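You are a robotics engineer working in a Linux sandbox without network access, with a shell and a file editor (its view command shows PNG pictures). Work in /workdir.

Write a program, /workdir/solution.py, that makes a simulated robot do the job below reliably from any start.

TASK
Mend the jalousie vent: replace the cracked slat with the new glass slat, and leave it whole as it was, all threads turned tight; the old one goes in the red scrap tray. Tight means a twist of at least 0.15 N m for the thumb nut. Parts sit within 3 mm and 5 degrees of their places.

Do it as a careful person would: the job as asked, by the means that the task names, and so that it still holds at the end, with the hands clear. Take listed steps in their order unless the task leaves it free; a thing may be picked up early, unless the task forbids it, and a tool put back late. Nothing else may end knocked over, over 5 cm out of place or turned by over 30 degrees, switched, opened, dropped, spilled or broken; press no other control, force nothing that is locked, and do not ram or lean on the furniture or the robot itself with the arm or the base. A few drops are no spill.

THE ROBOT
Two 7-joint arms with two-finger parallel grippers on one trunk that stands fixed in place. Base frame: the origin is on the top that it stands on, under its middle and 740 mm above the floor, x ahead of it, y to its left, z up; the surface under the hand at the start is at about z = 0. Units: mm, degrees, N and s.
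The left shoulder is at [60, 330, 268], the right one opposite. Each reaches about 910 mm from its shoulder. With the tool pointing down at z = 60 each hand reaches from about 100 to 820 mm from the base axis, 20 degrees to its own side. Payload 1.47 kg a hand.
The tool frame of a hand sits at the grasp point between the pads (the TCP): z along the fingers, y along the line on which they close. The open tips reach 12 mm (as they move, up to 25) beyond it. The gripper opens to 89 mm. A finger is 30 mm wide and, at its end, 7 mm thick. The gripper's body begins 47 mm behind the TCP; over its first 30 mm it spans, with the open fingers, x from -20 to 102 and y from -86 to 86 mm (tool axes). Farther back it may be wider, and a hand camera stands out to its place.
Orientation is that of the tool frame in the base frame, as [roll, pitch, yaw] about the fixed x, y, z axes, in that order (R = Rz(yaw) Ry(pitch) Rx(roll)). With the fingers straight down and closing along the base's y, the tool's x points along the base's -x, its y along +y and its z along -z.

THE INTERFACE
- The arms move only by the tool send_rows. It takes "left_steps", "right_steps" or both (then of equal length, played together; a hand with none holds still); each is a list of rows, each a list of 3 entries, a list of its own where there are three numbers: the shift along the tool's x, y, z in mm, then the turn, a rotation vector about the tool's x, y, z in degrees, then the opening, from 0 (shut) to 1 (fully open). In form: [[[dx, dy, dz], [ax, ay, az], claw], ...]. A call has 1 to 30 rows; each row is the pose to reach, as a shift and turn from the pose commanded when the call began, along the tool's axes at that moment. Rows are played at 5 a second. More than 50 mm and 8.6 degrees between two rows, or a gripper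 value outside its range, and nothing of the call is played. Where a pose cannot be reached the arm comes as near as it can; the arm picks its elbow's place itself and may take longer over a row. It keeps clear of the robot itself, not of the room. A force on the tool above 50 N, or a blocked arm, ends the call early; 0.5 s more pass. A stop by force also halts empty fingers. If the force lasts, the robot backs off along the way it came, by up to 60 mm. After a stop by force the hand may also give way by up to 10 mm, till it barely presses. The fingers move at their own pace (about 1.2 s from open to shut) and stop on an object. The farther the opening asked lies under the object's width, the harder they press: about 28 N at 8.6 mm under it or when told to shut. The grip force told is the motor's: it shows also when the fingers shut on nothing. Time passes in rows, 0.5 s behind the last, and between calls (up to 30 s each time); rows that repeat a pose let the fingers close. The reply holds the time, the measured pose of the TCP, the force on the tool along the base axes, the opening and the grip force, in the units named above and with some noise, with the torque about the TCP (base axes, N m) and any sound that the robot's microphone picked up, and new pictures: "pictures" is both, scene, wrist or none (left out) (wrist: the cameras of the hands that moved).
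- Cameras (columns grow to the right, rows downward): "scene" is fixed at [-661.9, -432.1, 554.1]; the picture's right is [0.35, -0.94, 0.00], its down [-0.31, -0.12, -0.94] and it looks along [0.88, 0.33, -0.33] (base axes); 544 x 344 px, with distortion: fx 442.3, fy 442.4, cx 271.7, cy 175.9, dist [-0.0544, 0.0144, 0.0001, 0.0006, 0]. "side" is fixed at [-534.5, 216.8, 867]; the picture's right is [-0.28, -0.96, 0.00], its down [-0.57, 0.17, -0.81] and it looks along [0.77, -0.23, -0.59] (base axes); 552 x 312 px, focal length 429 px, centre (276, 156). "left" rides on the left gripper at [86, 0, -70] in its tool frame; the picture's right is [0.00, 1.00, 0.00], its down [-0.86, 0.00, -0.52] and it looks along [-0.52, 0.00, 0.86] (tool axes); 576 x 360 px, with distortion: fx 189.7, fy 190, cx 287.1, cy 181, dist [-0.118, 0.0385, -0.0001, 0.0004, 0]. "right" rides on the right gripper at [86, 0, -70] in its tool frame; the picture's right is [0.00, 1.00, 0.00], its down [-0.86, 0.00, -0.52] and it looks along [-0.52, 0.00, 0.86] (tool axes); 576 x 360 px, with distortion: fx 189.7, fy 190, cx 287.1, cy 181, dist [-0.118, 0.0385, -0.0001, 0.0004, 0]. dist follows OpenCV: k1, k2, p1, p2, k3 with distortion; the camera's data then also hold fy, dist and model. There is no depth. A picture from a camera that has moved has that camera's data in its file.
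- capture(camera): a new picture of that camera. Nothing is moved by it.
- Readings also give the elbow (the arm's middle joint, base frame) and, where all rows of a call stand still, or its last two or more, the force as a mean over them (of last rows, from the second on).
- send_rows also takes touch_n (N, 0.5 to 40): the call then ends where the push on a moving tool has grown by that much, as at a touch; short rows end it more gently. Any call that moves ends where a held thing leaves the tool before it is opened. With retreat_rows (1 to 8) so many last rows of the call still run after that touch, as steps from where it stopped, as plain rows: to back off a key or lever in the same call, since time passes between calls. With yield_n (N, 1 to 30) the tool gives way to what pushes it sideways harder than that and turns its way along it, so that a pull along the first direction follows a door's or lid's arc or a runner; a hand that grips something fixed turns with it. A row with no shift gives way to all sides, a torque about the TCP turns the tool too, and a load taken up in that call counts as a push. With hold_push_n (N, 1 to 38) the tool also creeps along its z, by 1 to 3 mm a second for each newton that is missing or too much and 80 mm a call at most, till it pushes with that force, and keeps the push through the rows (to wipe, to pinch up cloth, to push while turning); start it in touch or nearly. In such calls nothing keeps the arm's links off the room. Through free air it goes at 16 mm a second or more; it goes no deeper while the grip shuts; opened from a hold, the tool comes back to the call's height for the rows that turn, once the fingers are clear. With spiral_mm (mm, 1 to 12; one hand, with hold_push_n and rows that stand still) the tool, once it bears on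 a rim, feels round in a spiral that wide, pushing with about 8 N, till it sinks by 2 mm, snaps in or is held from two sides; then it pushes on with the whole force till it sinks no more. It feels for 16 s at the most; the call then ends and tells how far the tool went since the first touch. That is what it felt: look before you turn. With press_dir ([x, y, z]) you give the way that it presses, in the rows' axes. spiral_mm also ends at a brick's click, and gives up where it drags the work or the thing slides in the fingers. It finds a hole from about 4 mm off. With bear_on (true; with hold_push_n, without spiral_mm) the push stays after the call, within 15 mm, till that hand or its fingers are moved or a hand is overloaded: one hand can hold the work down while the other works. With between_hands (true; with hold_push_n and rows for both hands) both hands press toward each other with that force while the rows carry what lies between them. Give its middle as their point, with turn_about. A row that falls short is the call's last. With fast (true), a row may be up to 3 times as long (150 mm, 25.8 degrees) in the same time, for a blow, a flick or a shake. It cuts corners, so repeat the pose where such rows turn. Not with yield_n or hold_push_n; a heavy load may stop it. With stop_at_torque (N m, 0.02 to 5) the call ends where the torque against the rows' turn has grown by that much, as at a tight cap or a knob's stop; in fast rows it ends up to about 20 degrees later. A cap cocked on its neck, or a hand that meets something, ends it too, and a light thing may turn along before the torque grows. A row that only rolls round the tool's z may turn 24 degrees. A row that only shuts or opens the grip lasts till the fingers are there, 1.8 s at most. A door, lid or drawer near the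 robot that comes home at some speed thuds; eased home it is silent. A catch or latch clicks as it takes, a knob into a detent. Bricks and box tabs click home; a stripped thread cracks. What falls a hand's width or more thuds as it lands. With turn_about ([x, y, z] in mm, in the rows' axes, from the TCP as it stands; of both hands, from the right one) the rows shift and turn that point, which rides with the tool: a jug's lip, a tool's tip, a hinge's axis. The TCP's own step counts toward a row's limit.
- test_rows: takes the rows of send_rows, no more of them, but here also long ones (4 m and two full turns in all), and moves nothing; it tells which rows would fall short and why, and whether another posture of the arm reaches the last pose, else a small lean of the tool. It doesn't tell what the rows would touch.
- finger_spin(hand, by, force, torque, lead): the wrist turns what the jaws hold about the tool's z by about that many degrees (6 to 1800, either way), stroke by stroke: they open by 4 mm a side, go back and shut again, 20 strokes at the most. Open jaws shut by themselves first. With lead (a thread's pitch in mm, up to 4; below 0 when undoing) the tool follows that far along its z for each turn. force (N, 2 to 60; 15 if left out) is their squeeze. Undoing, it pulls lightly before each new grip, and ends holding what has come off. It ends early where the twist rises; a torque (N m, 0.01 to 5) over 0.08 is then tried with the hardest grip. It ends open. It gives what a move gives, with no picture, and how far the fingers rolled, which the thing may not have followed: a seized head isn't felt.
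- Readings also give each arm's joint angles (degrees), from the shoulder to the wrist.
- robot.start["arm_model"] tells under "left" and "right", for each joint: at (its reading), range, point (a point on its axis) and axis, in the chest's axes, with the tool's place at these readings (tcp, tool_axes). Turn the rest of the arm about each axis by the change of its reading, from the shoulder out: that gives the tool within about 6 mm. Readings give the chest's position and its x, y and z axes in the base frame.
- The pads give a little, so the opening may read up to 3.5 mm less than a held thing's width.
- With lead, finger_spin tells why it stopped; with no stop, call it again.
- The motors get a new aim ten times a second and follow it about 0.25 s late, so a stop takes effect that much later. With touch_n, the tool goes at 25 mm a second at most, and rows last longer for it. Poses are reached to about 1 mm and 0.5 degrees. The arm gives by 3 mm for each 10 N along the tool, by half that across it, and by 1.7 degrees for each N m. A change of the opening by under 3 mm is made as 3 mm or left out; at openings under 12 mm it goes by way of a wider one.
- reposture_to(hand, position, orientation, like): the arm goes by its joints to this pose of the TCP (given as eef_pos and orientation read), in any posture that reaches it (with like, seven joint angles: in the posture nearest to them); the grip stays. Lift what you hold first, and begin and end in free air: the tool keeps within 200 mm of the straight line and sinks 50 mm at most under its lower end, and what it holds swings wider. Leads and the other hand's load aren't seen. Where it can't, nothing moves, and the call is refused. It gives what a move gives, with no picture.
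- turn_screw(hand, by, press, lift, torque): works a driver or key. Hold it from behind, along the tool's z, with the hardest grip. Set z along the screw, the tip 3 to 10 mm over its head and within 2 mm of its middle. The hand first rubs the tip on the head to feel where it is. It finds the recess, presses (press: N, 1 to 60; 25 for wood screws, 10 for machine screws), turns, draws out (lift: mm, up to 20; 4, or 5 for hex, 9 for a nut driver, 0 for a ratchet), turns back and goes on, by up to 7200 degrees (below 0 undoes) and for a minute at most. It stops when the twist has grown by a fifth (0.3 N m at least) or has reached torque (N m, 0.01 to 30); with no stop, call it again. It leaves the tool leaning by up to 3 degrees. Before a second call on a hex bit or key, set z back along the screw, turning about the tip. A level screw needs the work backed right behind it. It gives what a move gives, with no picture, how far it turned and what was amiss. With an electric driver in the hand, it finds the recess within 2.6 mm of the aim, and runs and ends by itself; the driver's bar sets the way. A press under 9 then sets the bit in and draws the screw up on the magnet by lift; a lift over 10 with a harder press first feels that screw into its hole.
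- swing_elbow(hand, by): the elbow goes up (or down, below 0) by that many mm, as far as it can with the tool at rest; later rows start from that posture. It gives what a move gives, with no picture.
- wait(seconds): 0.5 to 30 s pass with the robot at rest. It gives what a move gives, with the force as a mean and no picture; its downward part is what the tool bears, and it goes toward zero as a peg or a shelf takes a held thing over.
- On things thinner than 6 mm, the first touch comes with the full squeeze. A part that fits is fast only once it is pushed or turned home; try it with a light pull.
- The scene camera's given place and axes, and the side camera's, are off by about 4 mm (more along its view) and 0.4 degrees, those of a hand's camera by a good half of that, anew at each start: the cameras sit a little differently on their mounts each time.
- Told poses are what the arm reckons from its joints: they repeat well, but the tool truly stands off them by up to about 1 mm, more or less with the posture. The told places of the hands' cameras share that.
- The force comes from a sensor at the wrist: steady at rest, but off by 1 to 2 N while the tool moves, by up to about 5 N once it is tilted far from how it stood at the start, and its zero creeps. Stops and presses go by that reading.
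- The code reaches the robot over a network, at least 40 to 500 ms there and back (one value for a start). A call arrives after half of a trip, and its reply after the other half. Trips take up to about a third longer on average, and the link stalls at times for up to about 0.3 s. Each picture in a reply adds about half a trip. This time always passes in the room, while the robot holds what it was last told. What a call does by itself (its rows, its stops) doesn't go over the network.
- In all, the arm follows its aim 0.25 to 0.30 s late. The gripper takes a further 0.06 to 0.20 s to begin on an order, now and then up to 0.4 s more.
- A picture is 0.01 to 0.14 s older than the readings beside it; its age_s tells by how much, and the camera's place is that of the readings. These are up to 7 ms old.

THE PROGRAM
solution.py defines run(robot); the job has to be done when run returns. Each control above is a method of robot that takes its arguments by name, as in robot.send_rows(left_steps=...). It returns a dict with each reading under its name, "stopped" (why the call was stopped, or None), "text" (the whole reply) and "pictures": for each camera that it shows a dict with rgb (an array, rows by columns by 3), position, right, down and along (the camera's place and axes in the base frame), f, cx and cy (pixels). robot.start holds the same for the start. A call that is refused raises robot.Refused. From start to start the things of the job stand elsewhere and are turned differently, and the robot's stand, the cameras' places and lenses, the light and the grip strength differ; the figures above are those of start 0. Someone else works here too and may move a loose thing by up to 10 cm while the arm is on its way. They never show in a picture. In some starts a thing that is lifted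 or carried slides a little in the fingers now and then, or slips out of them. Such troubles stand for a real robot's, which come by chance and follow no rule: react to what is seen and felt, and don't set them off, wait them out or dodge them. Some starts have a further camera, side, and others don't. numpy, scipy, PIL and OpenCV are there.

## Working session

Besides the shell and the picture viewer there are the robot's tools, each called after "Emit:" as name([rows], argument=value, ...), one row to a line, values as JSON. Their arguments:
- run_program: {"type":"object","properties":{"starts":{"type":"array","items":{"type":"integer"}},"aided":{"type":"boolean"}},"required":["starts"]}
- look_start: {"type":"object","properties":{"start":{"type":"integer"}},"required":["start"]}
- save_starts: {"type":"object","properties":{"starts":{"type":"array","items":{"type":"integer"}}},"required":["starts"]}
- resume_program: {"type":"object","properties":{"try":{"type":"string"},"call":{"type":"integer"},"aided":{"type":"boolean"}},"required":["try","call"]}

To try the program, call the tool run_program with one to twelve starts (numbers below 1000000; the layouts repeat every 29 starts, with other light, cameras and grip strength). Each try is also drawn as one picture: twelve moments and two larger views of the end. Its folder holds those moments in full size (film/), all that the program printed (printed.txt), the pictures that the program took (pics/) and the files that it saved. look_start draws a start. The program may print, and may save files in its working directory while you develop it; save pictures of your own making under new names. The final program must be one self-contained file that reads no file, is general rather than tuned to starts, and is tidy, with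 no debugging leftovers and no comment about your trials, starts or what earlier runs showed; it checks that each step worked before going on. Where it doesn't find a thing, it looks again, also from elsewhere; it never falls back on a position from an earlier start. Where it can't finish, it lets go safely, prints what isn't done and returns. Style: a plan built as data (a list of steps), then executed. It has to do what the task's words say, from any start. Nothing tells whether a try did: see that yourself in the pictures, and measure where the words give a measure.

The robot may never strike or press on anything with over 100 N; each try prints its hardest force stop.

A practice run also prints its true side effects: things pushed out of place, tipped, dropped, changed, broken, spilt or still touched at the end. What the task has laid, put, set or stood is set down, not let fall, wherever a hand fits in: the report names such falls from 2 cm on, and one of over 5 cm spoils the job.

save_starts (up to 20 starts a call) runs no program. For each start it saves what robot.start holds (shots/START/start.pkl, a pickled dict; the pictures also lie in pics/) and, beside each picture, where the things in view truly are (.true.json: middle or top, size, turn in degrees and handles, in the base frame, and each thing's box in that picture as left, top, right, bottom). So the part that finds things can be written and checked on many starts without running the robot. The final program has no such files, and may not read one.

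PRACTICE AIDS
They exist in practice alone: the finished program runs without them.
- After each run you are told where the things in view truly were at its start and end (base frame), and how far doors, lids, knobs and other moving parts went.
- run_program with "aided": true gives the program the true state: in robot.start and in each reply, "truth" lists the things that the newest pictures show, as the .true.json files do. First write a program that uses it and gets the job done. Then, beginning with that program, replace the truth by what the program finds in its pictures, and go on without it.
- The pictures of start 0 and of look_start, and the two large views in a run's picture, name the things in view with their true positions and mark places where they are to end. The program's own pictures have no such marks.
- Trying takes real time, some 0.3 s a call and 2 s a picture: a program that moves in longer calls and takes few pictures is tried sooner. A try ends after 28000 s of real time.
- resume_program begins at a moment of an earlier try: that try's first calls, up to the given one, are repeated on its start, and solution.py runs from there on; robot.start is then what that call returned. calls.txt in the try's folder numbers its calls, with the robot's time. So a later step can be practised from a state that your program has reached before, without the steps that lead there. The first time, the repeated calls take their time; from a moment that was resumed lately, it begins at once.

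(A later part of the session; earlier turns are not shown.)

Emit:
run_program(starts=[315,316,317,318,319,320,321,322,323,324,325,326])

```text
start 315: the program ran to its end; ended at 834 s after 431 calls; force stops 0; side effects: none; picture: runs/035_start315/film.png
truly, at the start (base frame, mm): jalousie frame middle [513.0, -67.0, 53.0], turned -33.0 degrees; glass slat middle [446.0, -22.0, 44.0], turned -33.0 degrees; glass slat middle [492.0, -53.0, 44.0], turned -33.0 degrees; glass slat middle [219.0, -47.0, 48.0], turned -31.0 degrees; glass slat middle [584.0, -113.0, 44.0], turned -33.0 degrees; keeper bar middle [513.0, -67.0, 87.0], turned -33.0 degrees; thumb nut middle [392.0, 13.0, 100.0], turned -33.0 degrees; thumb nut middle [634.0, -146.0, 100.0], turned -33.0 degrees; cracked slat middle [538.0, -83.0, 44.0], turned -33.0 degrees; red scrap tray top [817.0, 12.0, 4.0], turned -8.0 degrees; leaflet middle [567.0, 299.0, 133.0], turned -11.0 degrees; slat holder middle [219.0, -47.0, 17.0], turned -31.0 degrees
truly, at the end (base frame, mm): jalousie frame middle [513.0, -67.0, 53.0], turned -33.0 degrees; glass slat middle [445.0, -23.0, 44.0], turned -33.0 degrees; glass slat middle [491.0, -53.0, 44.0], turned -33.0 degrees; glass slat middle [537.0, -83.0, 44.0], turned 147.0 degrees; glass slat middle [583.0, -113.0, 44.0], turned -33.0 degrees; keeper bar middle [513.0, -67.0, 86.0], turned 147.0 degrees; thumb nut middle [392.0, 13.0, 100.0], turned 105.0 degrees; thumb nut middle [634.0, -147.0, 100.0], turned -19.0 degrees; cracked slat middle [828.0, 21.0, 7.0], turned -164.0 degrees; red scrap tray top [817.0, 12.0, 4.0], turned -8.0 degrees; leaflet middle [567.0, 299.0, 133.0], turned -11.0 degrees
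find the vent, the new slat and the scrap tray
stand the leaflet up, should it have toppled
find what was hidden
find the cracked slat
undo the first thumb nut
undo the second thumb nut
take the keeper bar off
lay the cracked slat in the scrap tray
fit the new slat
put the keeper bar back
  trouble: the keeper bar isn't where it was seen
tighten the first thumb nut
tighten the second thumb nut
The vent is mended.

start 316: the program ran to its end; ended at 840 s after 427 calls; force stops 0; side effects: none; picture: runs/035_start316/film.png
truly, at the start (base frame, mm): jalousie frame middle [464.0, 1.0, 53.0], turned 45.0 degrees; glass slat middle [407.0, -56.0, 44.0], turned 45.0 degrees; glass slat middle [446.0, -17.0, 44.0], turned 45.0 degrees; glass slat middle [207.0, 94.0, 48.0], turned -33.0 degrees; glass slat middle [524.0, 61.0, 44.0], turned 45.0 degrees; keeper bar middle [464.0, 1.0, 87.0], turned 45.0 degrees; thumb nut middle [362.0, -101.0, 100.0], turned 45.0 degrees; thumb nut middle [567.0, 104.0, 100.0], turned 45.0 degrees; cracked slat middle [485.0, 22.0, 44.0], turned 45.0 degrees; red scrap tray top [885.0, -65.0, 4.0], turned -23.0 degrees; slat holder middle [207.0, 94.0, 17.0], turned -33.0 degrees; leaflet middle [617.0, 308.0, 133.0], turned -2.0 degrees
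truly, at the end (base frame, mm): jalousie frame middle [464.0, 1.0, 53.0], turned 45.0 degrees; glass slat middle [407.0, -56.0, 44.0], turned 45.0 degrees; glass slat middle [446.0, -17.0, 44.0], turned 45.0 degrees; glass slat middle [484.0, 22.0, 44.0], turned 45.0 degrees; glass slat middle [524.0, 61.0, 44.0], turned 45.0 degrees; keeper bar middle [465.0, 1.0, 86.0], turned 45.0 degrees; thumb nut middle [362.0, -101.0, 100.0], turned -147.0 degrees; thumb nut middle [567.0, 104.0, 100.0], turned 150.0 degrees; cracked slat middle [881.0, -68.0, 7.0], turned -38.0 degrees; red scrap tray top [878.0, -63.0, 4.0], turned -26.0 degrees; leaflet middle [617.0, 308.0, 133.0], turned -2.0 degrees
find the vent, the new slat and the scrap tray
stand the leaflet up, should it have toppled
find what was hidden
find the cracked slat
undo the first thumb nut
undo the second thumb nut
take the keeper bar off
lay the cracked slat in the scrap tray
fit the new slat
put the keeper bar back
tighten the first thumb nut
tighten the second thumb nut
The vent is mended.

start 317: the program ran to its end; ended at 824 s after 405 calls; force stops 0; side effects: none; picture: runs/035_start317/film.png
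truly, at the start (base frame, mm): jalousie frame middle [592.0, -14.0, 53.0], turned -34.0 degrees; glass slat middle [526.0, 32.0, 44.0], turned -34.0 degrees; glass slat middle [571.0, 1.0, 44.0], turned -34.0 degrees; glass slat middle [283.0, 173.0, 48.0], turned 31.0 degrees; glass slat middle [662.0, -61.0, 44.0], turned -34.0 degrees; keeper bar middle [592.0, -14.0, 87.0], turned -34.0 degrees; thumb nut middle [473.0, 69.0, 100.0], turned -34.0 degrees; thumb nut middle [712.0, -96.0, 100.0], turned -34.0 degrees; cracked slat middle [617.0, -30.0, 44.0], turned -34.0 degrees; red scrap tray top [881.0, 31.0, 4.0], turned -8.0 degrees; slat holder middle [283.0, 173.0, 17.0], turned 31.0 degrees; leaflet middle [607.0, 281.0, 133.0], turned 1.0 degrees
truly, at the end (base frame, mm): jalousie frame middle [591.0, -14.0, 53.0], turned -34.0 degrees; glass slat middle [524.0, 32.0, 44.0], turned -34.0 degrees; glass slat middle [570.0, 1.0, 44.0], turned -34.0 degrees; glass slat middle [615.0, -30.0, 44.0], turned 146.0 degrees; glass slat middle [660.0, -61.0, 44.0], turned -34.0 degrees; keeper bar middle [591.0, -14.0, 86.0], turned -34.0 degrees; thumb nut middle [471.0, 68.0, 100.0], turned 42.0 degrees; thumb nut middle [711.0, -95.0, 100.0], turned -18.0 degrees; cracked slat middle [880.0, 33.0, 7.0], turned 164.0 degrees; red scrap tray top [881.0, 31.0, 4.0], turned -8.0 degrees; leaflet middle [607.0, 281.0, 133.0], turned 1.0 degrees
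find the vent, the new slat and the scrap tray
stand the leaflet up, should it have toppled
find what was hidden
find the cracked slat
undo the first thumb nut
undo the second thumb nut
take the keeper bar off
lay the cracked slat in the scrap tray
fit the new slat
put the keeper bar back
tighten the first thumb nut
tighten the second thumb nut
The vent is mended.

start 318: the program ran to its end; ended at 739 s after 410 calls; force stops 0; side effects: none; picture: runs/035_start318/film.png
truly, at the start (base frame, mm): jalousie frame middle [529.0, -68.0, 53.0], turned -32.0 degrees; glass slat middle [461.0, -25.0, 44.0], turned -32.0 degrees; glass slat middle [507.0, -54.0, 44.0], turned -32.0 degrees; glass slat middle [216.0, 38.0, 48.0], turned -28.0 degrees; glass slat middle [600.0, -113.0, 44.0], turned -32.0 degrees; keeper bar middle [529.0, -68.0, 87.0], turned -32.0 degrees; thumb nut middle [407.0, 10.0, 100.0], turned -32.0 degrees; thumb nut middle [652.0, -145.0, 100.0], turned -32.0 degrees; cracked slat middle [554.0, -83.0, 44.0], turned -32.0 degrees; red scrap tray top [845.0, 54.0, 4.0], turned 11.0 degrees; leaflet middle [626.0, 324.0, 133.0], turned -6.0 degrees; slat holder middle [216.0, 38.0, 17.0], turned -28.0 degrees
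truly, at the end (base frame, mm): jalousie frame middle [529.0, -68.0, 53.0], turned -32.0 degrees; glass slat middle [460.0, -25.0, 44.0], turned -32.0 degrees; glass slat middle [507.0, -54.0, 44.0], turned -32.0 degrees; glass slat middle [554.0, -83.0, 44.0], turned -32.0 degrees; glass slat middle [600.0, -113.0, 44.0], turned -32.0 degrees; keeper bar middle [529.0, -68.0, 86.0], turned -32.0 degrees; thumb nut middle [406.0, 10.0, 100.0], turned 45.0 degrees; thumb nut middle [651.0, -145.0, 100.0], turned -77.0 degrees; cracked slat middle [856.0, 60.0, 7.0], turned -162.0 degrees; red scrap tray top [845.0, 54.0, 4.0], turned 11.0 degrees; leaflet middle [626.0, 324.0, 133.0], turned -6.0 degrees
find the vent, the new slat and the scrap tray
stand the leaflet up, should it have toppled
find what was hidden
find the cracked slat
undo the first thumb nut
undo the second thumb nut
take the keeper bar off
lay the cracked slat in the scrap tray
fit the new slat
put the keeper bar back
tighten the first thumb nut
tighten the second thumb nut
The vent is mended.

start 319: the program ran to its end; ended at 818 s after 401 calls; force stops 0; side effects: none; picture: runs/035_start319/film.png
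truly, at the start (base frame, mm): jalousie frame middle [419.0, -4.0, 53.0], turned 24.0 degrees; glass slat middle [345.0, -37.0, 44.0], turned 24.0 degrees; glass slat middle [395.0, -14.0, 44.0], turned 24.0 degrees; glass slat middle [145.0, -6.0, 48.0], turned -5.0 degrees; glass slat middle [496.0, 31.0, 44.0], turned 24.0 degrees; keeper bar middle [419.0, -4.0, 87.0], turned 24.0 degrees; thumb nut middle [287.0, -64.0, 100.0], turned 24.0 degrees; thumb nut middle [551.0, 56.0, 100.0], turned 24.0 degrees; cracked slat middle [445.0, 9.0, 44.0], turned 24.0 degrees; red scrap tray top [708.0, -91.0, 4.0], turned 5.0 degrees; leaflet middle [590.0, 310.0, 133.0], turned 1.0 degrees; scrap tray middle [708.0, -91.0, 18.0], turned 5.0 degrees; slat holder middle [145.0, -6.0, 17.0], turned -5.0 degrees
truly, at the end (base frame, mm): jalousie frame middle [419.0, -4.0, 53.0], turned 24.0 degrees; glass slat middle [345.0, -37.0, 44.0], turned 24.0 degrees; glass slat middle [395.0, -14.0, 44.0], turned 24.0 degrees; glass slat middle [445.0, 9.0, 44.0], turned -156.0 degrees; glass slat middle [496.0, 31.0, 44.0], turned 24.0 degrees; keeper bar middle [419.0, -4.0, 86.0], turned 25.0 degrees; thumb nut middle [287.0, -64.0, 100.0], turned 162.0 degrees; thumb nut middle [551.0, 56.0, 100.0], turned -110.0 degrees; cracked slat middle [719.0, -92.0, 7.0], turned -175.0 degrees; red scrap tray top [708.0, -91.0, 4.0], turned 5.0 degrees; leaflet middle [590.0, 310.0, 133.0], turned 1.0 degrees
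find the vent, the new slat and the scrap tray
stand the leaflet up, should it have toppled
find what was hidden
find the cracked slat
undo the first thumb nut
undo the second thumb nut
take the keeper bar off
lay the cracked slat in the scrap tray
fit the new slat
put the keeper bar back
tighten the first thumb nut
tighten the second thumb nut
The vent is mended.

start 320: the program ran to its end; ended at 790 s after 437 calls; force stops 0; side effects: none; picture: runs/035_start320/film.png
truly, at the start (base frame, mm): jalousie frame middle [491.0, -16.0, 53.0], turned -10.0 degrees; glass slat middle [411.0, -2.0, 44.0], turned -10.0 degrees; glass slat middle [465.0, -11.0, 44.0], turned -10.0 degrees; glass slat middle [205.0, -60.0, 48.0], turned 34.0 degrees; glass slat middle [574.0, -30.0, 44.0], turned -10.0 degrees; keeper bar middle [491.0, -16.0, 87.0], turned -10.0 degrees; thumb nut middle [348.0, 9.0, 100.0], turned -10.0 degrees; thumb nut middle [634.0, -41.0, 100.0], turned -10.0 degrees; cracked slat middle [520.0, -21.0, 44.0], turned -10.0 degrees; red scrap tray top [890.0, 70.0, 4.0], turned 30.0 degrees; leaflet middle [551.0, 236.0, 133.0], turned 3.0 degrees; slat holder middle [205.0, -60.0, 17.0], turned 34.0 degrees
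truly, at the end (base frame, mm): jalousie frame middle [489.0, -18.0, 53.0], turned -10.0 degrees; glass slat middle [409.0, -4.0, 44.0], turned -10.0 degrees; glass slat middle [464.0, -14.0, 44.0], turned -10.0 degrees; glass slat middle [518.0, -24.0, 44.0], turned 170.0 degrees; glass slat middle [572.0, -33.0, 44.0], turned -10.0 degrees; keeper bar middle [489.0, -18.0, 86.0], turned -10.0 degrees; thumb nut middle [346.0, 7.0, 100.0], turned 122.0 degrees; thumb nut middle [632.0, -44.0, 100.0], turned -145.0 degrees; cracked slat middle [889.0, 72.0, 7.0], turned 53.0 degrees; red scrap tray top [889.0, 70.0, 4.0], turned 30.0 degrees; leaflet middle [551.0, 236.0, 133.0], turned 3.0 degrees
find the vent, the new slat and the scrap tray
stand the leaflet up, should it have toppled
find what was hidden
find the cracked slat
undo the first thumb nut
undo the second thumb nut
take the keeper bar off
lay the cracked slat in the scrap tray
fit the new slat
put the keeper bar back
tighten the first thumb nut
tighten the second thumb nut
The vent is mended.

start 321: the program ran to its end; ended at 1043 s after 534 calls; force stops 0; side effects: none; picture: runs/035_start321/film.png
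truly, at the start (base frame, mm): jalousie frame middle [437.0, -142.0, 53.0], turned -39.0 degrees; glass slat middle [374.0, -91.0, 44.0], turned -39.0 degrees; glass slat middle [417.0, -126.0, 44.0], turned -39.0 degrees; glass slat middle [223.0, -28.0, 48.0], turned -35.0 degrees; glass slat middle [503.0, -195.0, 44.0], turned -39.0 degrees; keeper bar middle [437.0, -142.0, 87.0], turned -39.0 degrees; thumb nut middle [324.0, -51.0, 100.0], turned -39.0 degrees; thumb nut middle [550.0, -233.0, 100.0], turned -39.0 degrees; cracked slat middle [460.0, -160.0, 44.0], turned -39.0 degrees; red scrap tray top [759.0, -334.0, 4.0], turned -39.0 degrees; leaflet middle [625.0, 40.0, 133.0], turned -38.0 degrees; slat holder middle [223.0, -28.0, 17.0], turned -35.0 degrees
truly, at the end (base frame, mm): jalousie frame middle [432.0, -139.0, 53.0], turned -38.0 degrees; glass slat middle [369.0, -89.0, 44.0], turned -38.0 degrees; glass slat middle [412.0, -123.0, 44.0], turned -38.0 degrees; glass slat middle [455.0, -157.0, 44.0], turned -38.0 degrees; glass slat middle [498.0, -192.0, 44.0], turned -38.0 degrees; keeper bar middle [432.0, -139.0, 86.0], turned -39.0 degrees; thumb nut middle [318.0, -49.0, 100.0], turned 162.0 degrees; thumb nut middle [545.0, -230.0, 100.0], turned 92.0 degrees; cracked slat middle [778.0, -330.0, 7.0], turned -14.0 degrees; red scrap tray top [759.0, -334.0, 4.0], turned -39.0 degrees
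find the vent, the new slat and the scrap tray
stand the leaflet up, should it have toppled
find what was hidden
find the cracked slat
undo the first thumb nut
undo the second thumb nut
  trouble: the second nut slipped out of the fingers
  trouble: the right hand stopped (right hand): the held thing left the tool; the commanded pose is now the measured one
  trouble: the second nut doesn't lie as it should
take the keeper bar off
lay the cracked slat in the scrap tray
fit the new slat
put the keeper bar back
tighten the first thumb nut
tighten the second thumb nut
The vent is mended.

start 322: the program ran to its end; ended at 813 s after 425 calls; force stops 0; side effects: none; picture: runs/035_start322/film.png
truly, at the start (base frame, mm): jalousie frame middle [305.0, -164.0, 53.0], turned -60.0 degrees; glass slat middle [264.0, -94.0, 44.0], turned -60.0 degrees; glass slat middle [292.0, -142.0, 44.0], turned -60.0 degrees; glass slat middle [150.0, 34.0, 48.0], turned -42.0 degrees; glass slat middle [347.0, -237.0, 44.0], turned -60.0 degrees; keeper bar middle [305.0, -164.0, 87.0], turned -60.0 degrees; thumb nut middle [232.0, -38.0, 100.0], turned -60.0 degrees; thumb nut middle [377.0, -290.0, 100.0], turned -60.0 degrees; cracked slat middle [319.0, -189.0, 44.0], turned -60.0 degrees; red scrap tray top [572.0, -539.0, 4.0], turned -79.0 degrees; leaflet middle [553.0, -61.0, 133.0], turned -45.0 degrees; scrap tray middle [572.0, -539.0, 18.0], turned -79.0 degrees; slat holder middle [150.0, 34.0, 17.0], turned -42.0 degrees
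truly, at the end (base frame, mm): jalousie frame middle [304.0, -165.0, 53.0], turned -60.0 degrees; glass slat middle [264.0, -95.0, 44.0], turned -60.0 degrees; glass slat middle [291.0, -143.0, 44.0], turned -60.0 degrees; glass slat middle [319.0, -190.0, 44.0], turned -60.0 degrees; glass slat middle [346.0, -238.0, 44.0], turned -60.0 degrees; keeper bar middle [304.0, -165.0, 86.0], turned -60.0 degrees; thumb nut middle [231.0, -39.0, 100.0], turned 15.0 degrees; thumb nut middle [377.0, -290.0, 100.0], turned 103.0 degrees; cracked slat middle [579.0, -552.0, 7.0], turned -71.0 degrees; red scrap tray top [572.0, -539.0, 4.0], turned -79.0 degrees; leaflet middle [553.0, -61.0, 133.0], turned -45.0 degrees
find the vent, the new slat and the scrap tray
stand the leaflet up, should it have toppled
find what was hidden
find the cracked slat
undo the first thumb nut
undo the second thumb nut
take the keeper bar off
lay the cracked slat in the scrap tray
fit the new slat
put the keeper bar back
tighten the first thumb nut
tighten the second thumb nut
The vent is mended.

start 323: the program ran to its end; ended at 1095 s after 512 calls; force stops 0; side effects: none; picture: runs/035_start323/film.png
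truly, at the start (base frame, mm): jalousie frame middle [554.0, -101.0, 53.0], turned -8.0 degrees; glass slat middle [474.0, -89.0, 44.0], turned -8.0 degrees; glass slat middle [529.0, -97.0, 44.0], turned -8.0 degrees; glass slat middle [246.0, -72.0, 48.0], turned -5.0 degrees; glass slat middle [638.0, -113.0, 44.0], turned -8.0 degrees; keeper bar middle [554.0, -101.0, 87.0], turned -8.0 degrees; thumb nut middle [411.0, -80.0, 100.0], turned -8.0 degrees; thumb nut middle [698.0, -121.0, 100.0], turned -8.0 degrees; cracked slat middle [583.0, -105.0, 44.0], turned -8.0 degrees; red scrap tray top [871.0, 157.0, 4.0], turned 6.0 degrees; leaflet middle [446.0, 296.0, 133.0], turned -5.0 degrees; slat holder middle [246.0, -72.0, 17.0], turned -5.0 degrees
truly, at the end (base frame, mm): jalousie frame middle [554.0, -101.0, 53.0], turned -9.0 degrees; glass slat middle [474.0, -89.0, 44.0], turned -9.0 degrees; glass slat middle [529.0, -97.0, 44.0], turned -9.0 degrees; glass slat middle [583.0, -106.0, 44.0], turned 171.0 degrees; glass slat middle [637.0, -114.0, 44.0], turned -9.0 degrees; keeper bar middle [554.0, -101.0, 86.0], turned -9.0 degrees; thumb nut middle [411.0, -79.0, 100.0], turned -166.0 degrees; thumb nut middle [697.0, -123.0, 100.0], turned 43.0 degrees; cracked slat middle [879.0, 153.0, 7.0], turned 171.0 degrees; red scrap tray top [871.0, 158.0, 4.0], turned 6.0 degrees; leaflet middle [446.0, 296.0, 133.0], turned -5.0 degrees
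find the vent, the new slat and the scrap tray
stand the leaflet up, should it have toppled
find what was hidden
find the cracked slat
undo the first thumb nut
undo the second thumb nut
take the keeper bar off
lay the cracked slat in the scrap tray
fit the new slat
  trouble: the way in has to be chosen anew
put the keeper bar back
tighten the first thumb nut
tighten the second thumb nut
The vent is mended.

start 324: the program ran to its end; ended at 1222 s after 632 calls; force stops 0; side effects: none; picture: runs/035_start324/film.png
truly, at the start (base frame, mm): jalousie frame middle [419.0, -171.0, 53.0], turned -56.0 degrees; glass slat middle [374.0, -104.0, 44.0], turned -56.0 degrees; glass slat middle [404.0, -149.0, 44.0], turned -56.0 degrees; glass slat middle [121.0, 81.0, 48.0], turned 28.0 degrees; glass slat middle [466.0, -240.0, 44.0], turned -56.0 degrees; keeper bar middle [419.0, -171.0, 87.0], turned -56.0 degrees; thumb nut middle [338.0, -50.0, 100.0], turned -56.0 degrees; thumb nut middle [500.0, -291.0, 100.0], turned -56.0 degrees; cracked slat middle [435.0, -195.0, 44.0], turned -56.0 degrees; red scrap tray top [797.0, -93.0, 4.0], turned -28.0 degrees; leaflet middle [480.0, 189.0, 133.0], turned 12.0 degrees; scrap tray middle [797.0, -93.0, 18.0], turned -28.0 degrees
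truly, at the end (base frame, mm): jalousie frame middle [418.0, -171.0, 53.0], turned -56.0 degrees; glass slat middle [373.0, -104.0, 44.0], turned -56.0 degrees; glass slat middle [403.0, -149.0, 44.0], turned -56.0 degrees; glass slat middle [435.0, -195.0, 44.0], turned -56.0 degrees; glass slat middle [464.0, -241.0, 44.0], turned -56.0 degrees; keeper bar middle [417.0, -170.0, 86.0], turned -56.0 degrees; thumb nut middle [337.0, -50.0, 100.0], turned -136.0 degrees; thumb nut middle [498.0, -292.0, 100.0], turned -61.0 degrees; cracked slat middle [809.0, -95.0, 7.0], turned -31.0 degrees; red scrap tray top [797.0, -93.0, 4.0], turned -28.0 degrees; leaflet middle [480.0, 189.0, 133.0], turned 12.0 degrees
find the vent, the new slat and the scrap tray
stand the leaflet up, should it have toppled
find what was hidden
find the cracked slat
undo the first thumb nut
undo the second thumb nut
take the keeper bar off
lay the cracked slat in the scrap tray
fit the new slat
put the keeper bar back
  trouble: the way in has to be chosen anew
  trouble: the keeper bar can't be put there as it was held
tighten the first thumb nut
  trouble: the first nut slipped out of the fingers
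  trouble: the first nut slipped out of the fingers
  trouble: the first nut doesn't lie as it should
  trouble: the first nut slipped out of the fingers
tighten the second thumb nut
The vent is mended.

start 325: the program ran to its end; ended at 810 s after 431 calls; force stops 0; side effects: none; picture: runs/035_start325/film.png
truly, at the start (base frame, mm): jalousie frame middle [473.0, -148.0, 53.0], turned -16.0 degrees; glass slat middle [396.0, -126.0, 44.0], turned -16.0 degrees; glass slat middle [449.0, -141.0, 44.0], turned -16.0 degrees; glass slat middle [173.0, 84.0, 48.0], turned -22.0 degrees; glass slat middle [554.0, -171.0, 44.0], turned -16.0 degrees; keeper bar middle [473.0, -148.0, 87.0], turned -16.0 degrees; thumb nut middle [334.0, -108.0, 100.0], turned -16.0 degrees; thumb nut middle [613.0, -188.0, 100.0], turned -16.0 degrees; cracked slat middle [501.0, -156.0, 44.0], turned -16.0 degrees; red scrap tray top [827.0, -26.0, 4.0], turned 11.0 degrees; leaflet middle [505.0, 165.0, 133.0], turned 3.0 degrees; slat holder middle [173.0, 84.0, 17.0], turned -22.0 degrees
truly, at the end (base frame, mm): jalousie frame middle [473.0, -149.0, 53.0], turned -16.0 degrees; glass slat middle [395.0, -126.0, 44.0], turned -16.0 degrees; glass slat middle [448.0, -141.0, 44.0], turned -16.0 degrees; glass slat middle [501.0, -156.0, 44.0], turned -16.0 degrees; glass slat middle [554.0, -172.0, 44.0], turned -16.0 degrees; keeper bar middle [472.0, -149.0, 86.0], turned -16.0 degrees; thumb nut middle [334.0, -108.0, 100.0], turned -152.0 degrees; thumb nut middle [612.0, -189.0, 100.0], turned 157.0 degrees; cracked slat middle [833.0, -25.0, 7.0], turned 8.0 degrees; red scrap tray top [827.0, -26.0, 4.0], turned 11.0 degrees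; leaflet middle [505.0, 165.0, 133.0], turned 3.0 degrees
find the vent, the new slat and the scrap tray
stand the leaflet up, should it have toppled
find what was hidden
find the cracked slat
undo the first thumb nut
undo the second thumb nut
take the keeper bar off
lay the cracked slat in the scrap tray
fit the new slat
put the keeper bar back
tighten the first thumb nut
tighten the second thumb nut
  trouble: the second nut has moved
The vent is mended.

start 326: the program ran to its end; ended at 876 s after 443 calls; force stops 0; side effects: none; picture: runs/035_start326/film.png
truly, at the start (base frame, mm): jalousie frame middle [489.0, -53.0, 53.0], turned -39.0 degrees; glass slat middle [426.0, -3.0, 44.0], turned -39.0 degrees; glass slat middle [469.0, -37.0, 44.0], turned -39.0 degrees; glass slat middle [173.0, -27.0, 48.0], turned -12.0 degrees; glass slat middle [554.0, -106.0, 44.0], turned -39.0 degrees; keeper bar middle [489.0, -53.0, 87.0], turned -39.0 degrees; thumb nut middle [376.0, 38.0, 100.0], turned -39.0 degrees; thumb nut middle [601.0, -145.0, 100.0], turned -39.0 degrees; cracked slat middle [511.0, -72.0, 44.0], turned -39.0 degrees; red scrap tray top [807.0, 185.0, 4.0], turned -18.0 degrees; leaflet middle [481.0, 330.0, 133.0], turned -1.0 degrees; slat holder middle [173.0, -27.0, 17.0], turned -12.0 degrees
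truly, at the end (base frame, mm): jalousie frame middle [486.0, -57.0, 53.0], turned -41.0 degrees; glass slat middle [425.0, -5.0, 44.0], turned -41.0 degrees; glass slat middle [467.0, -41.0, 44.0], turned -41.0 degrees; glass slat middle [508.0, -77.0, 44.0], turned 139.0 degrees; glass slat middle [550.0, -112.0, 44.0], turned -41.0 degrees; keeper bar middle [487.0, -57.0, 86.0], turned -41.0 degrees; thumb nut middle [376.0, 37.0, 100.0], turned -144.0 degrees; thumb nut middle [596.0, -152.0, 100.0], turned 167.0 degrees; cracked slat middle [804.0, 186.0, 7.0], turned 165.0 degrees; red scrap tray top [807.0, 185.0, 4.0], turned -17.0 degrees; leaflet middle [481.0, 330.0, 133.0], turned -1.0 degrees
find the vent, the new slat and the scrap tray
stand the leaflet up, should it have toppled
find what was hidden
find the cracked slat
undo the first thumb nut
undo the second thumb nut
take the keeper bar off
lay the cracked slat in the scrap tray
fit the new slat
put the keeper bar back
tighten the first thumb nut
tighten the second thumb nut
  trouble: the second nut isn't where it was seen
The vent is mended.
```

View /workdir/runs/035_start321/film.png

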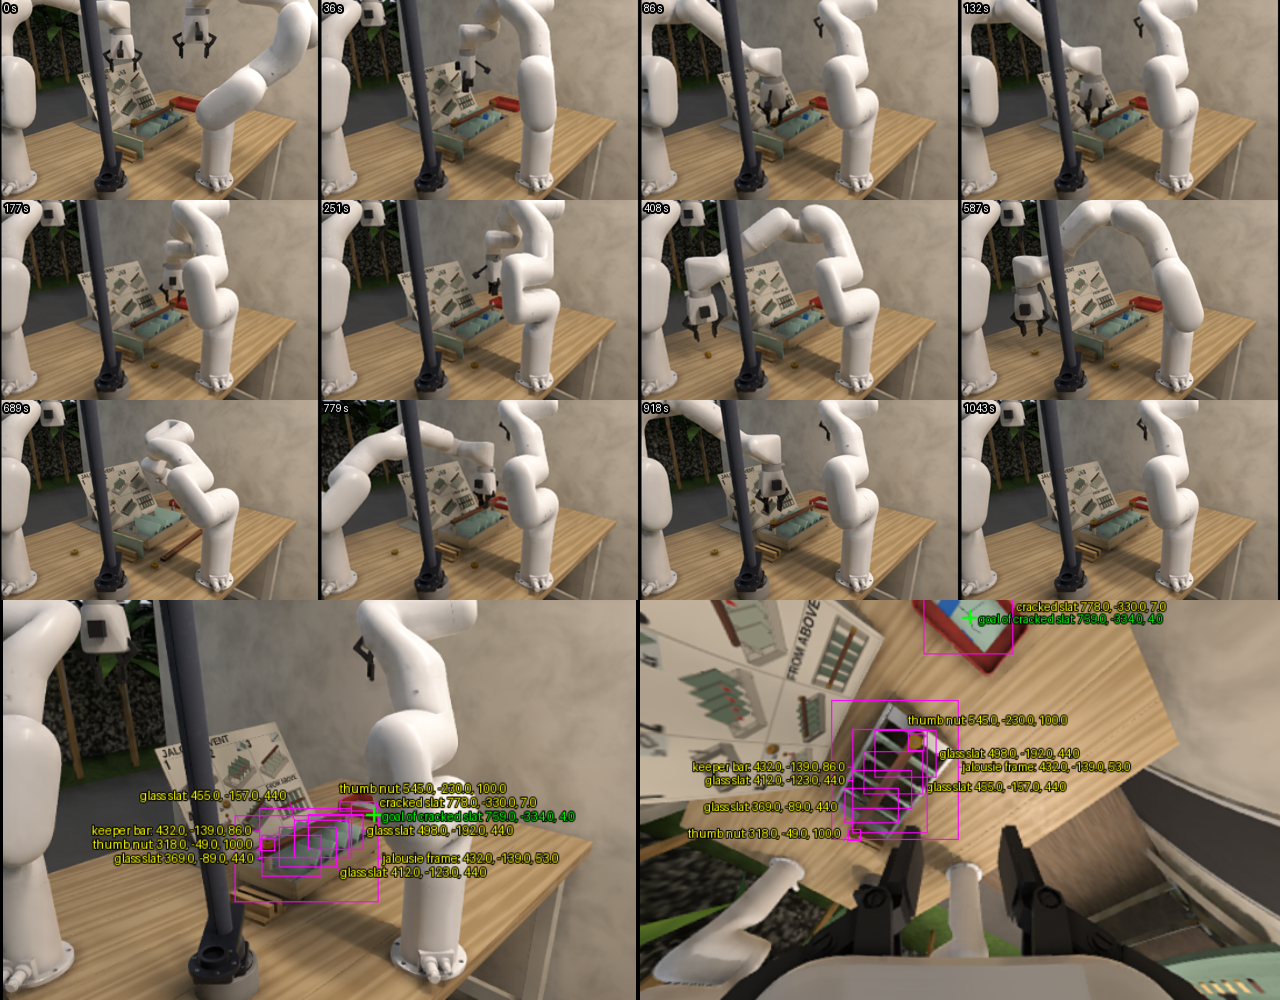

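View /workdir/runs/035_start324/film.png

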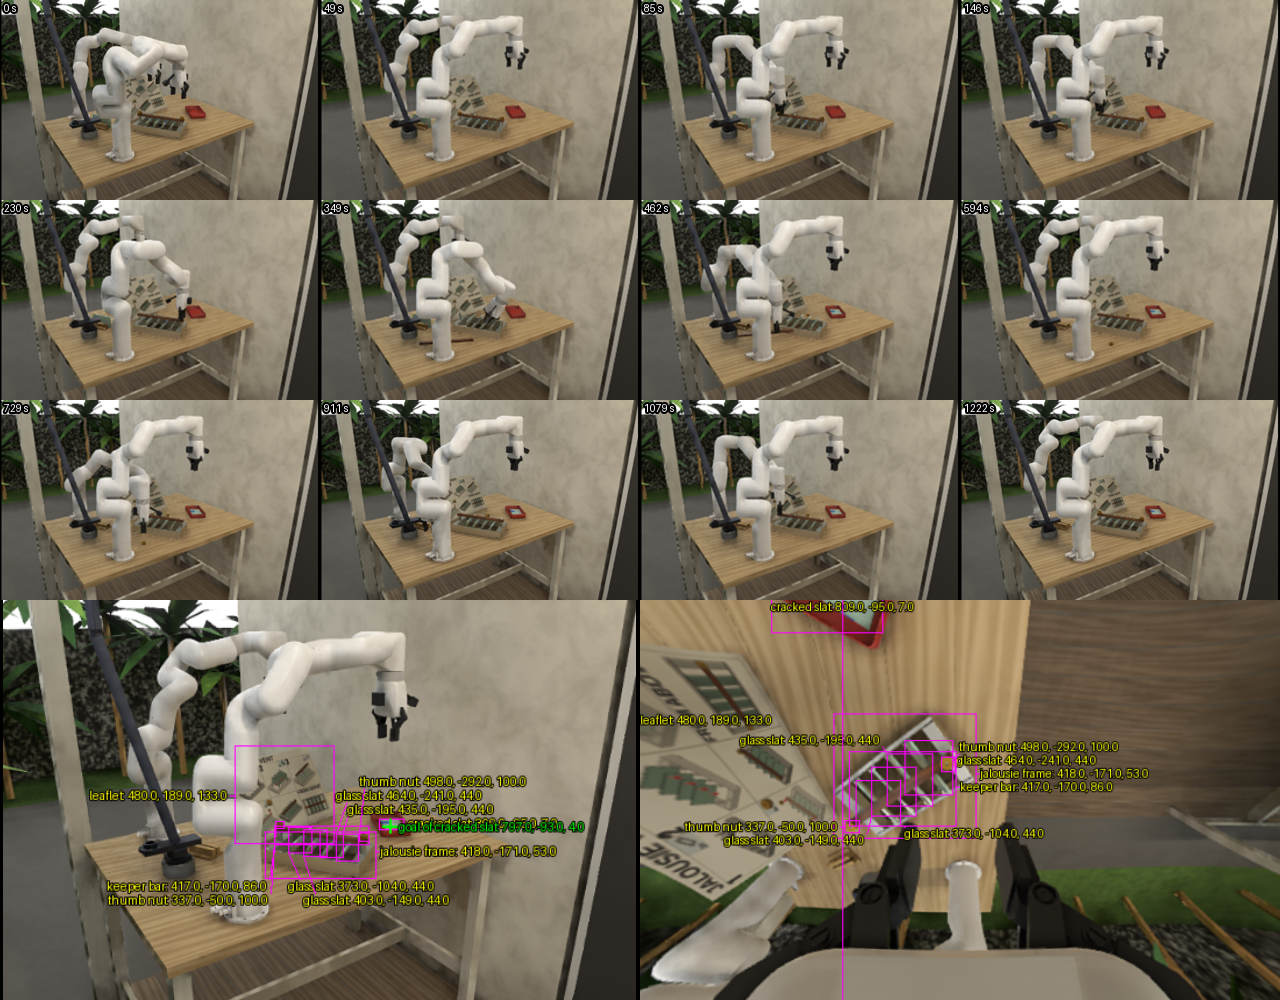

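```bash
cd /workdir; cmp solution.py runs/035_start321/solution.py && echo same; grep -n "^import\|^from\|^def run" solution.py; tail -45 solution.py
```

```text
same
2:import dataclasses
3:import functools
4:import heapq
5:import itertools
6:import math
8:import cv2
9:import numpy as np
10:from scipy import ndimage, spatial
11:from scipy.spatial.transform import Rotation
2163:def run(robot):
PLAN = [
    ("find the vent, the new slat and the scrap tray", Worker.survey),
    ("stand the leaflet up, should it have toppled", Worker.raise_leaflet),
    ("find what was hidden", Worker.survey),
    ("find the cracked slat", Worker.inspect_vent),
    ("undo the first thumb nut", Worker.move_part, "first nut", "table"),
    ("undo the second thumb nut", Worker.move_part, "second nut", "table"),
    ("take the keeper bar off", Worker.move_part, "keeper bar", "table"),
    ("lay the cracked slat in the scrap tray", Worker.move_part, "cracked slat", "scrap tray"),
    ("fit the new slat", Worker.move_part, "new slat", "cracked slat's seat"),
    ("put the keeper bar back", Worker.move_part, "keeper bar", "keeper bar's seat"),
    ("tighten the first thumb nut", Worker.move_part, "first nut", "first nut's seat"),
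    ("tighten the second thumb nut", Worker.move_part, "second nut", "second nut's seat"),
]


def detour(step, part, hindrances):
    """The steps that lay the hindrances aside, do the step and put them back. A nut waits on the table till they are back."""
    def aside(name):
        return f"lay the {name} aside", Worker.move_part, name, "table"

    clearing = [aside(name) for name, _ in hindrances]
    restoring = [(f"put the {name} back", Worker.move_part, name, place) for name, place in reversed(hindrances)]
    return clearing + ([aside(part)] + restoring + [step] if len(hindrances) > 1 else [step] + restoring)


def run(robot):
    worker, steps = Worker(robot), list(PLAN)
    for _ in range(MOST_STEPS):
        words, *step = steps[0]
        print(words)
        try:
            if not worker.attempt(*step):
                break
            del steps[0]
        except InTheWay as blocked:
            steps[:1] = detour(steps[0], *blocked.args)
        if not steps:
            break
    undone = [words for words, *_ in steps]
    if not (worker.attempt(Worker.set_down) or worker.attempt(Worker.let_down)):
        undone.append("let go")
    if not worker.attempt(Worker.park_both):
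        undone.append("take the hands clear")
    print(f"Not done: {'; '.join(undone)}." if undone else "The vent is mended.")
```

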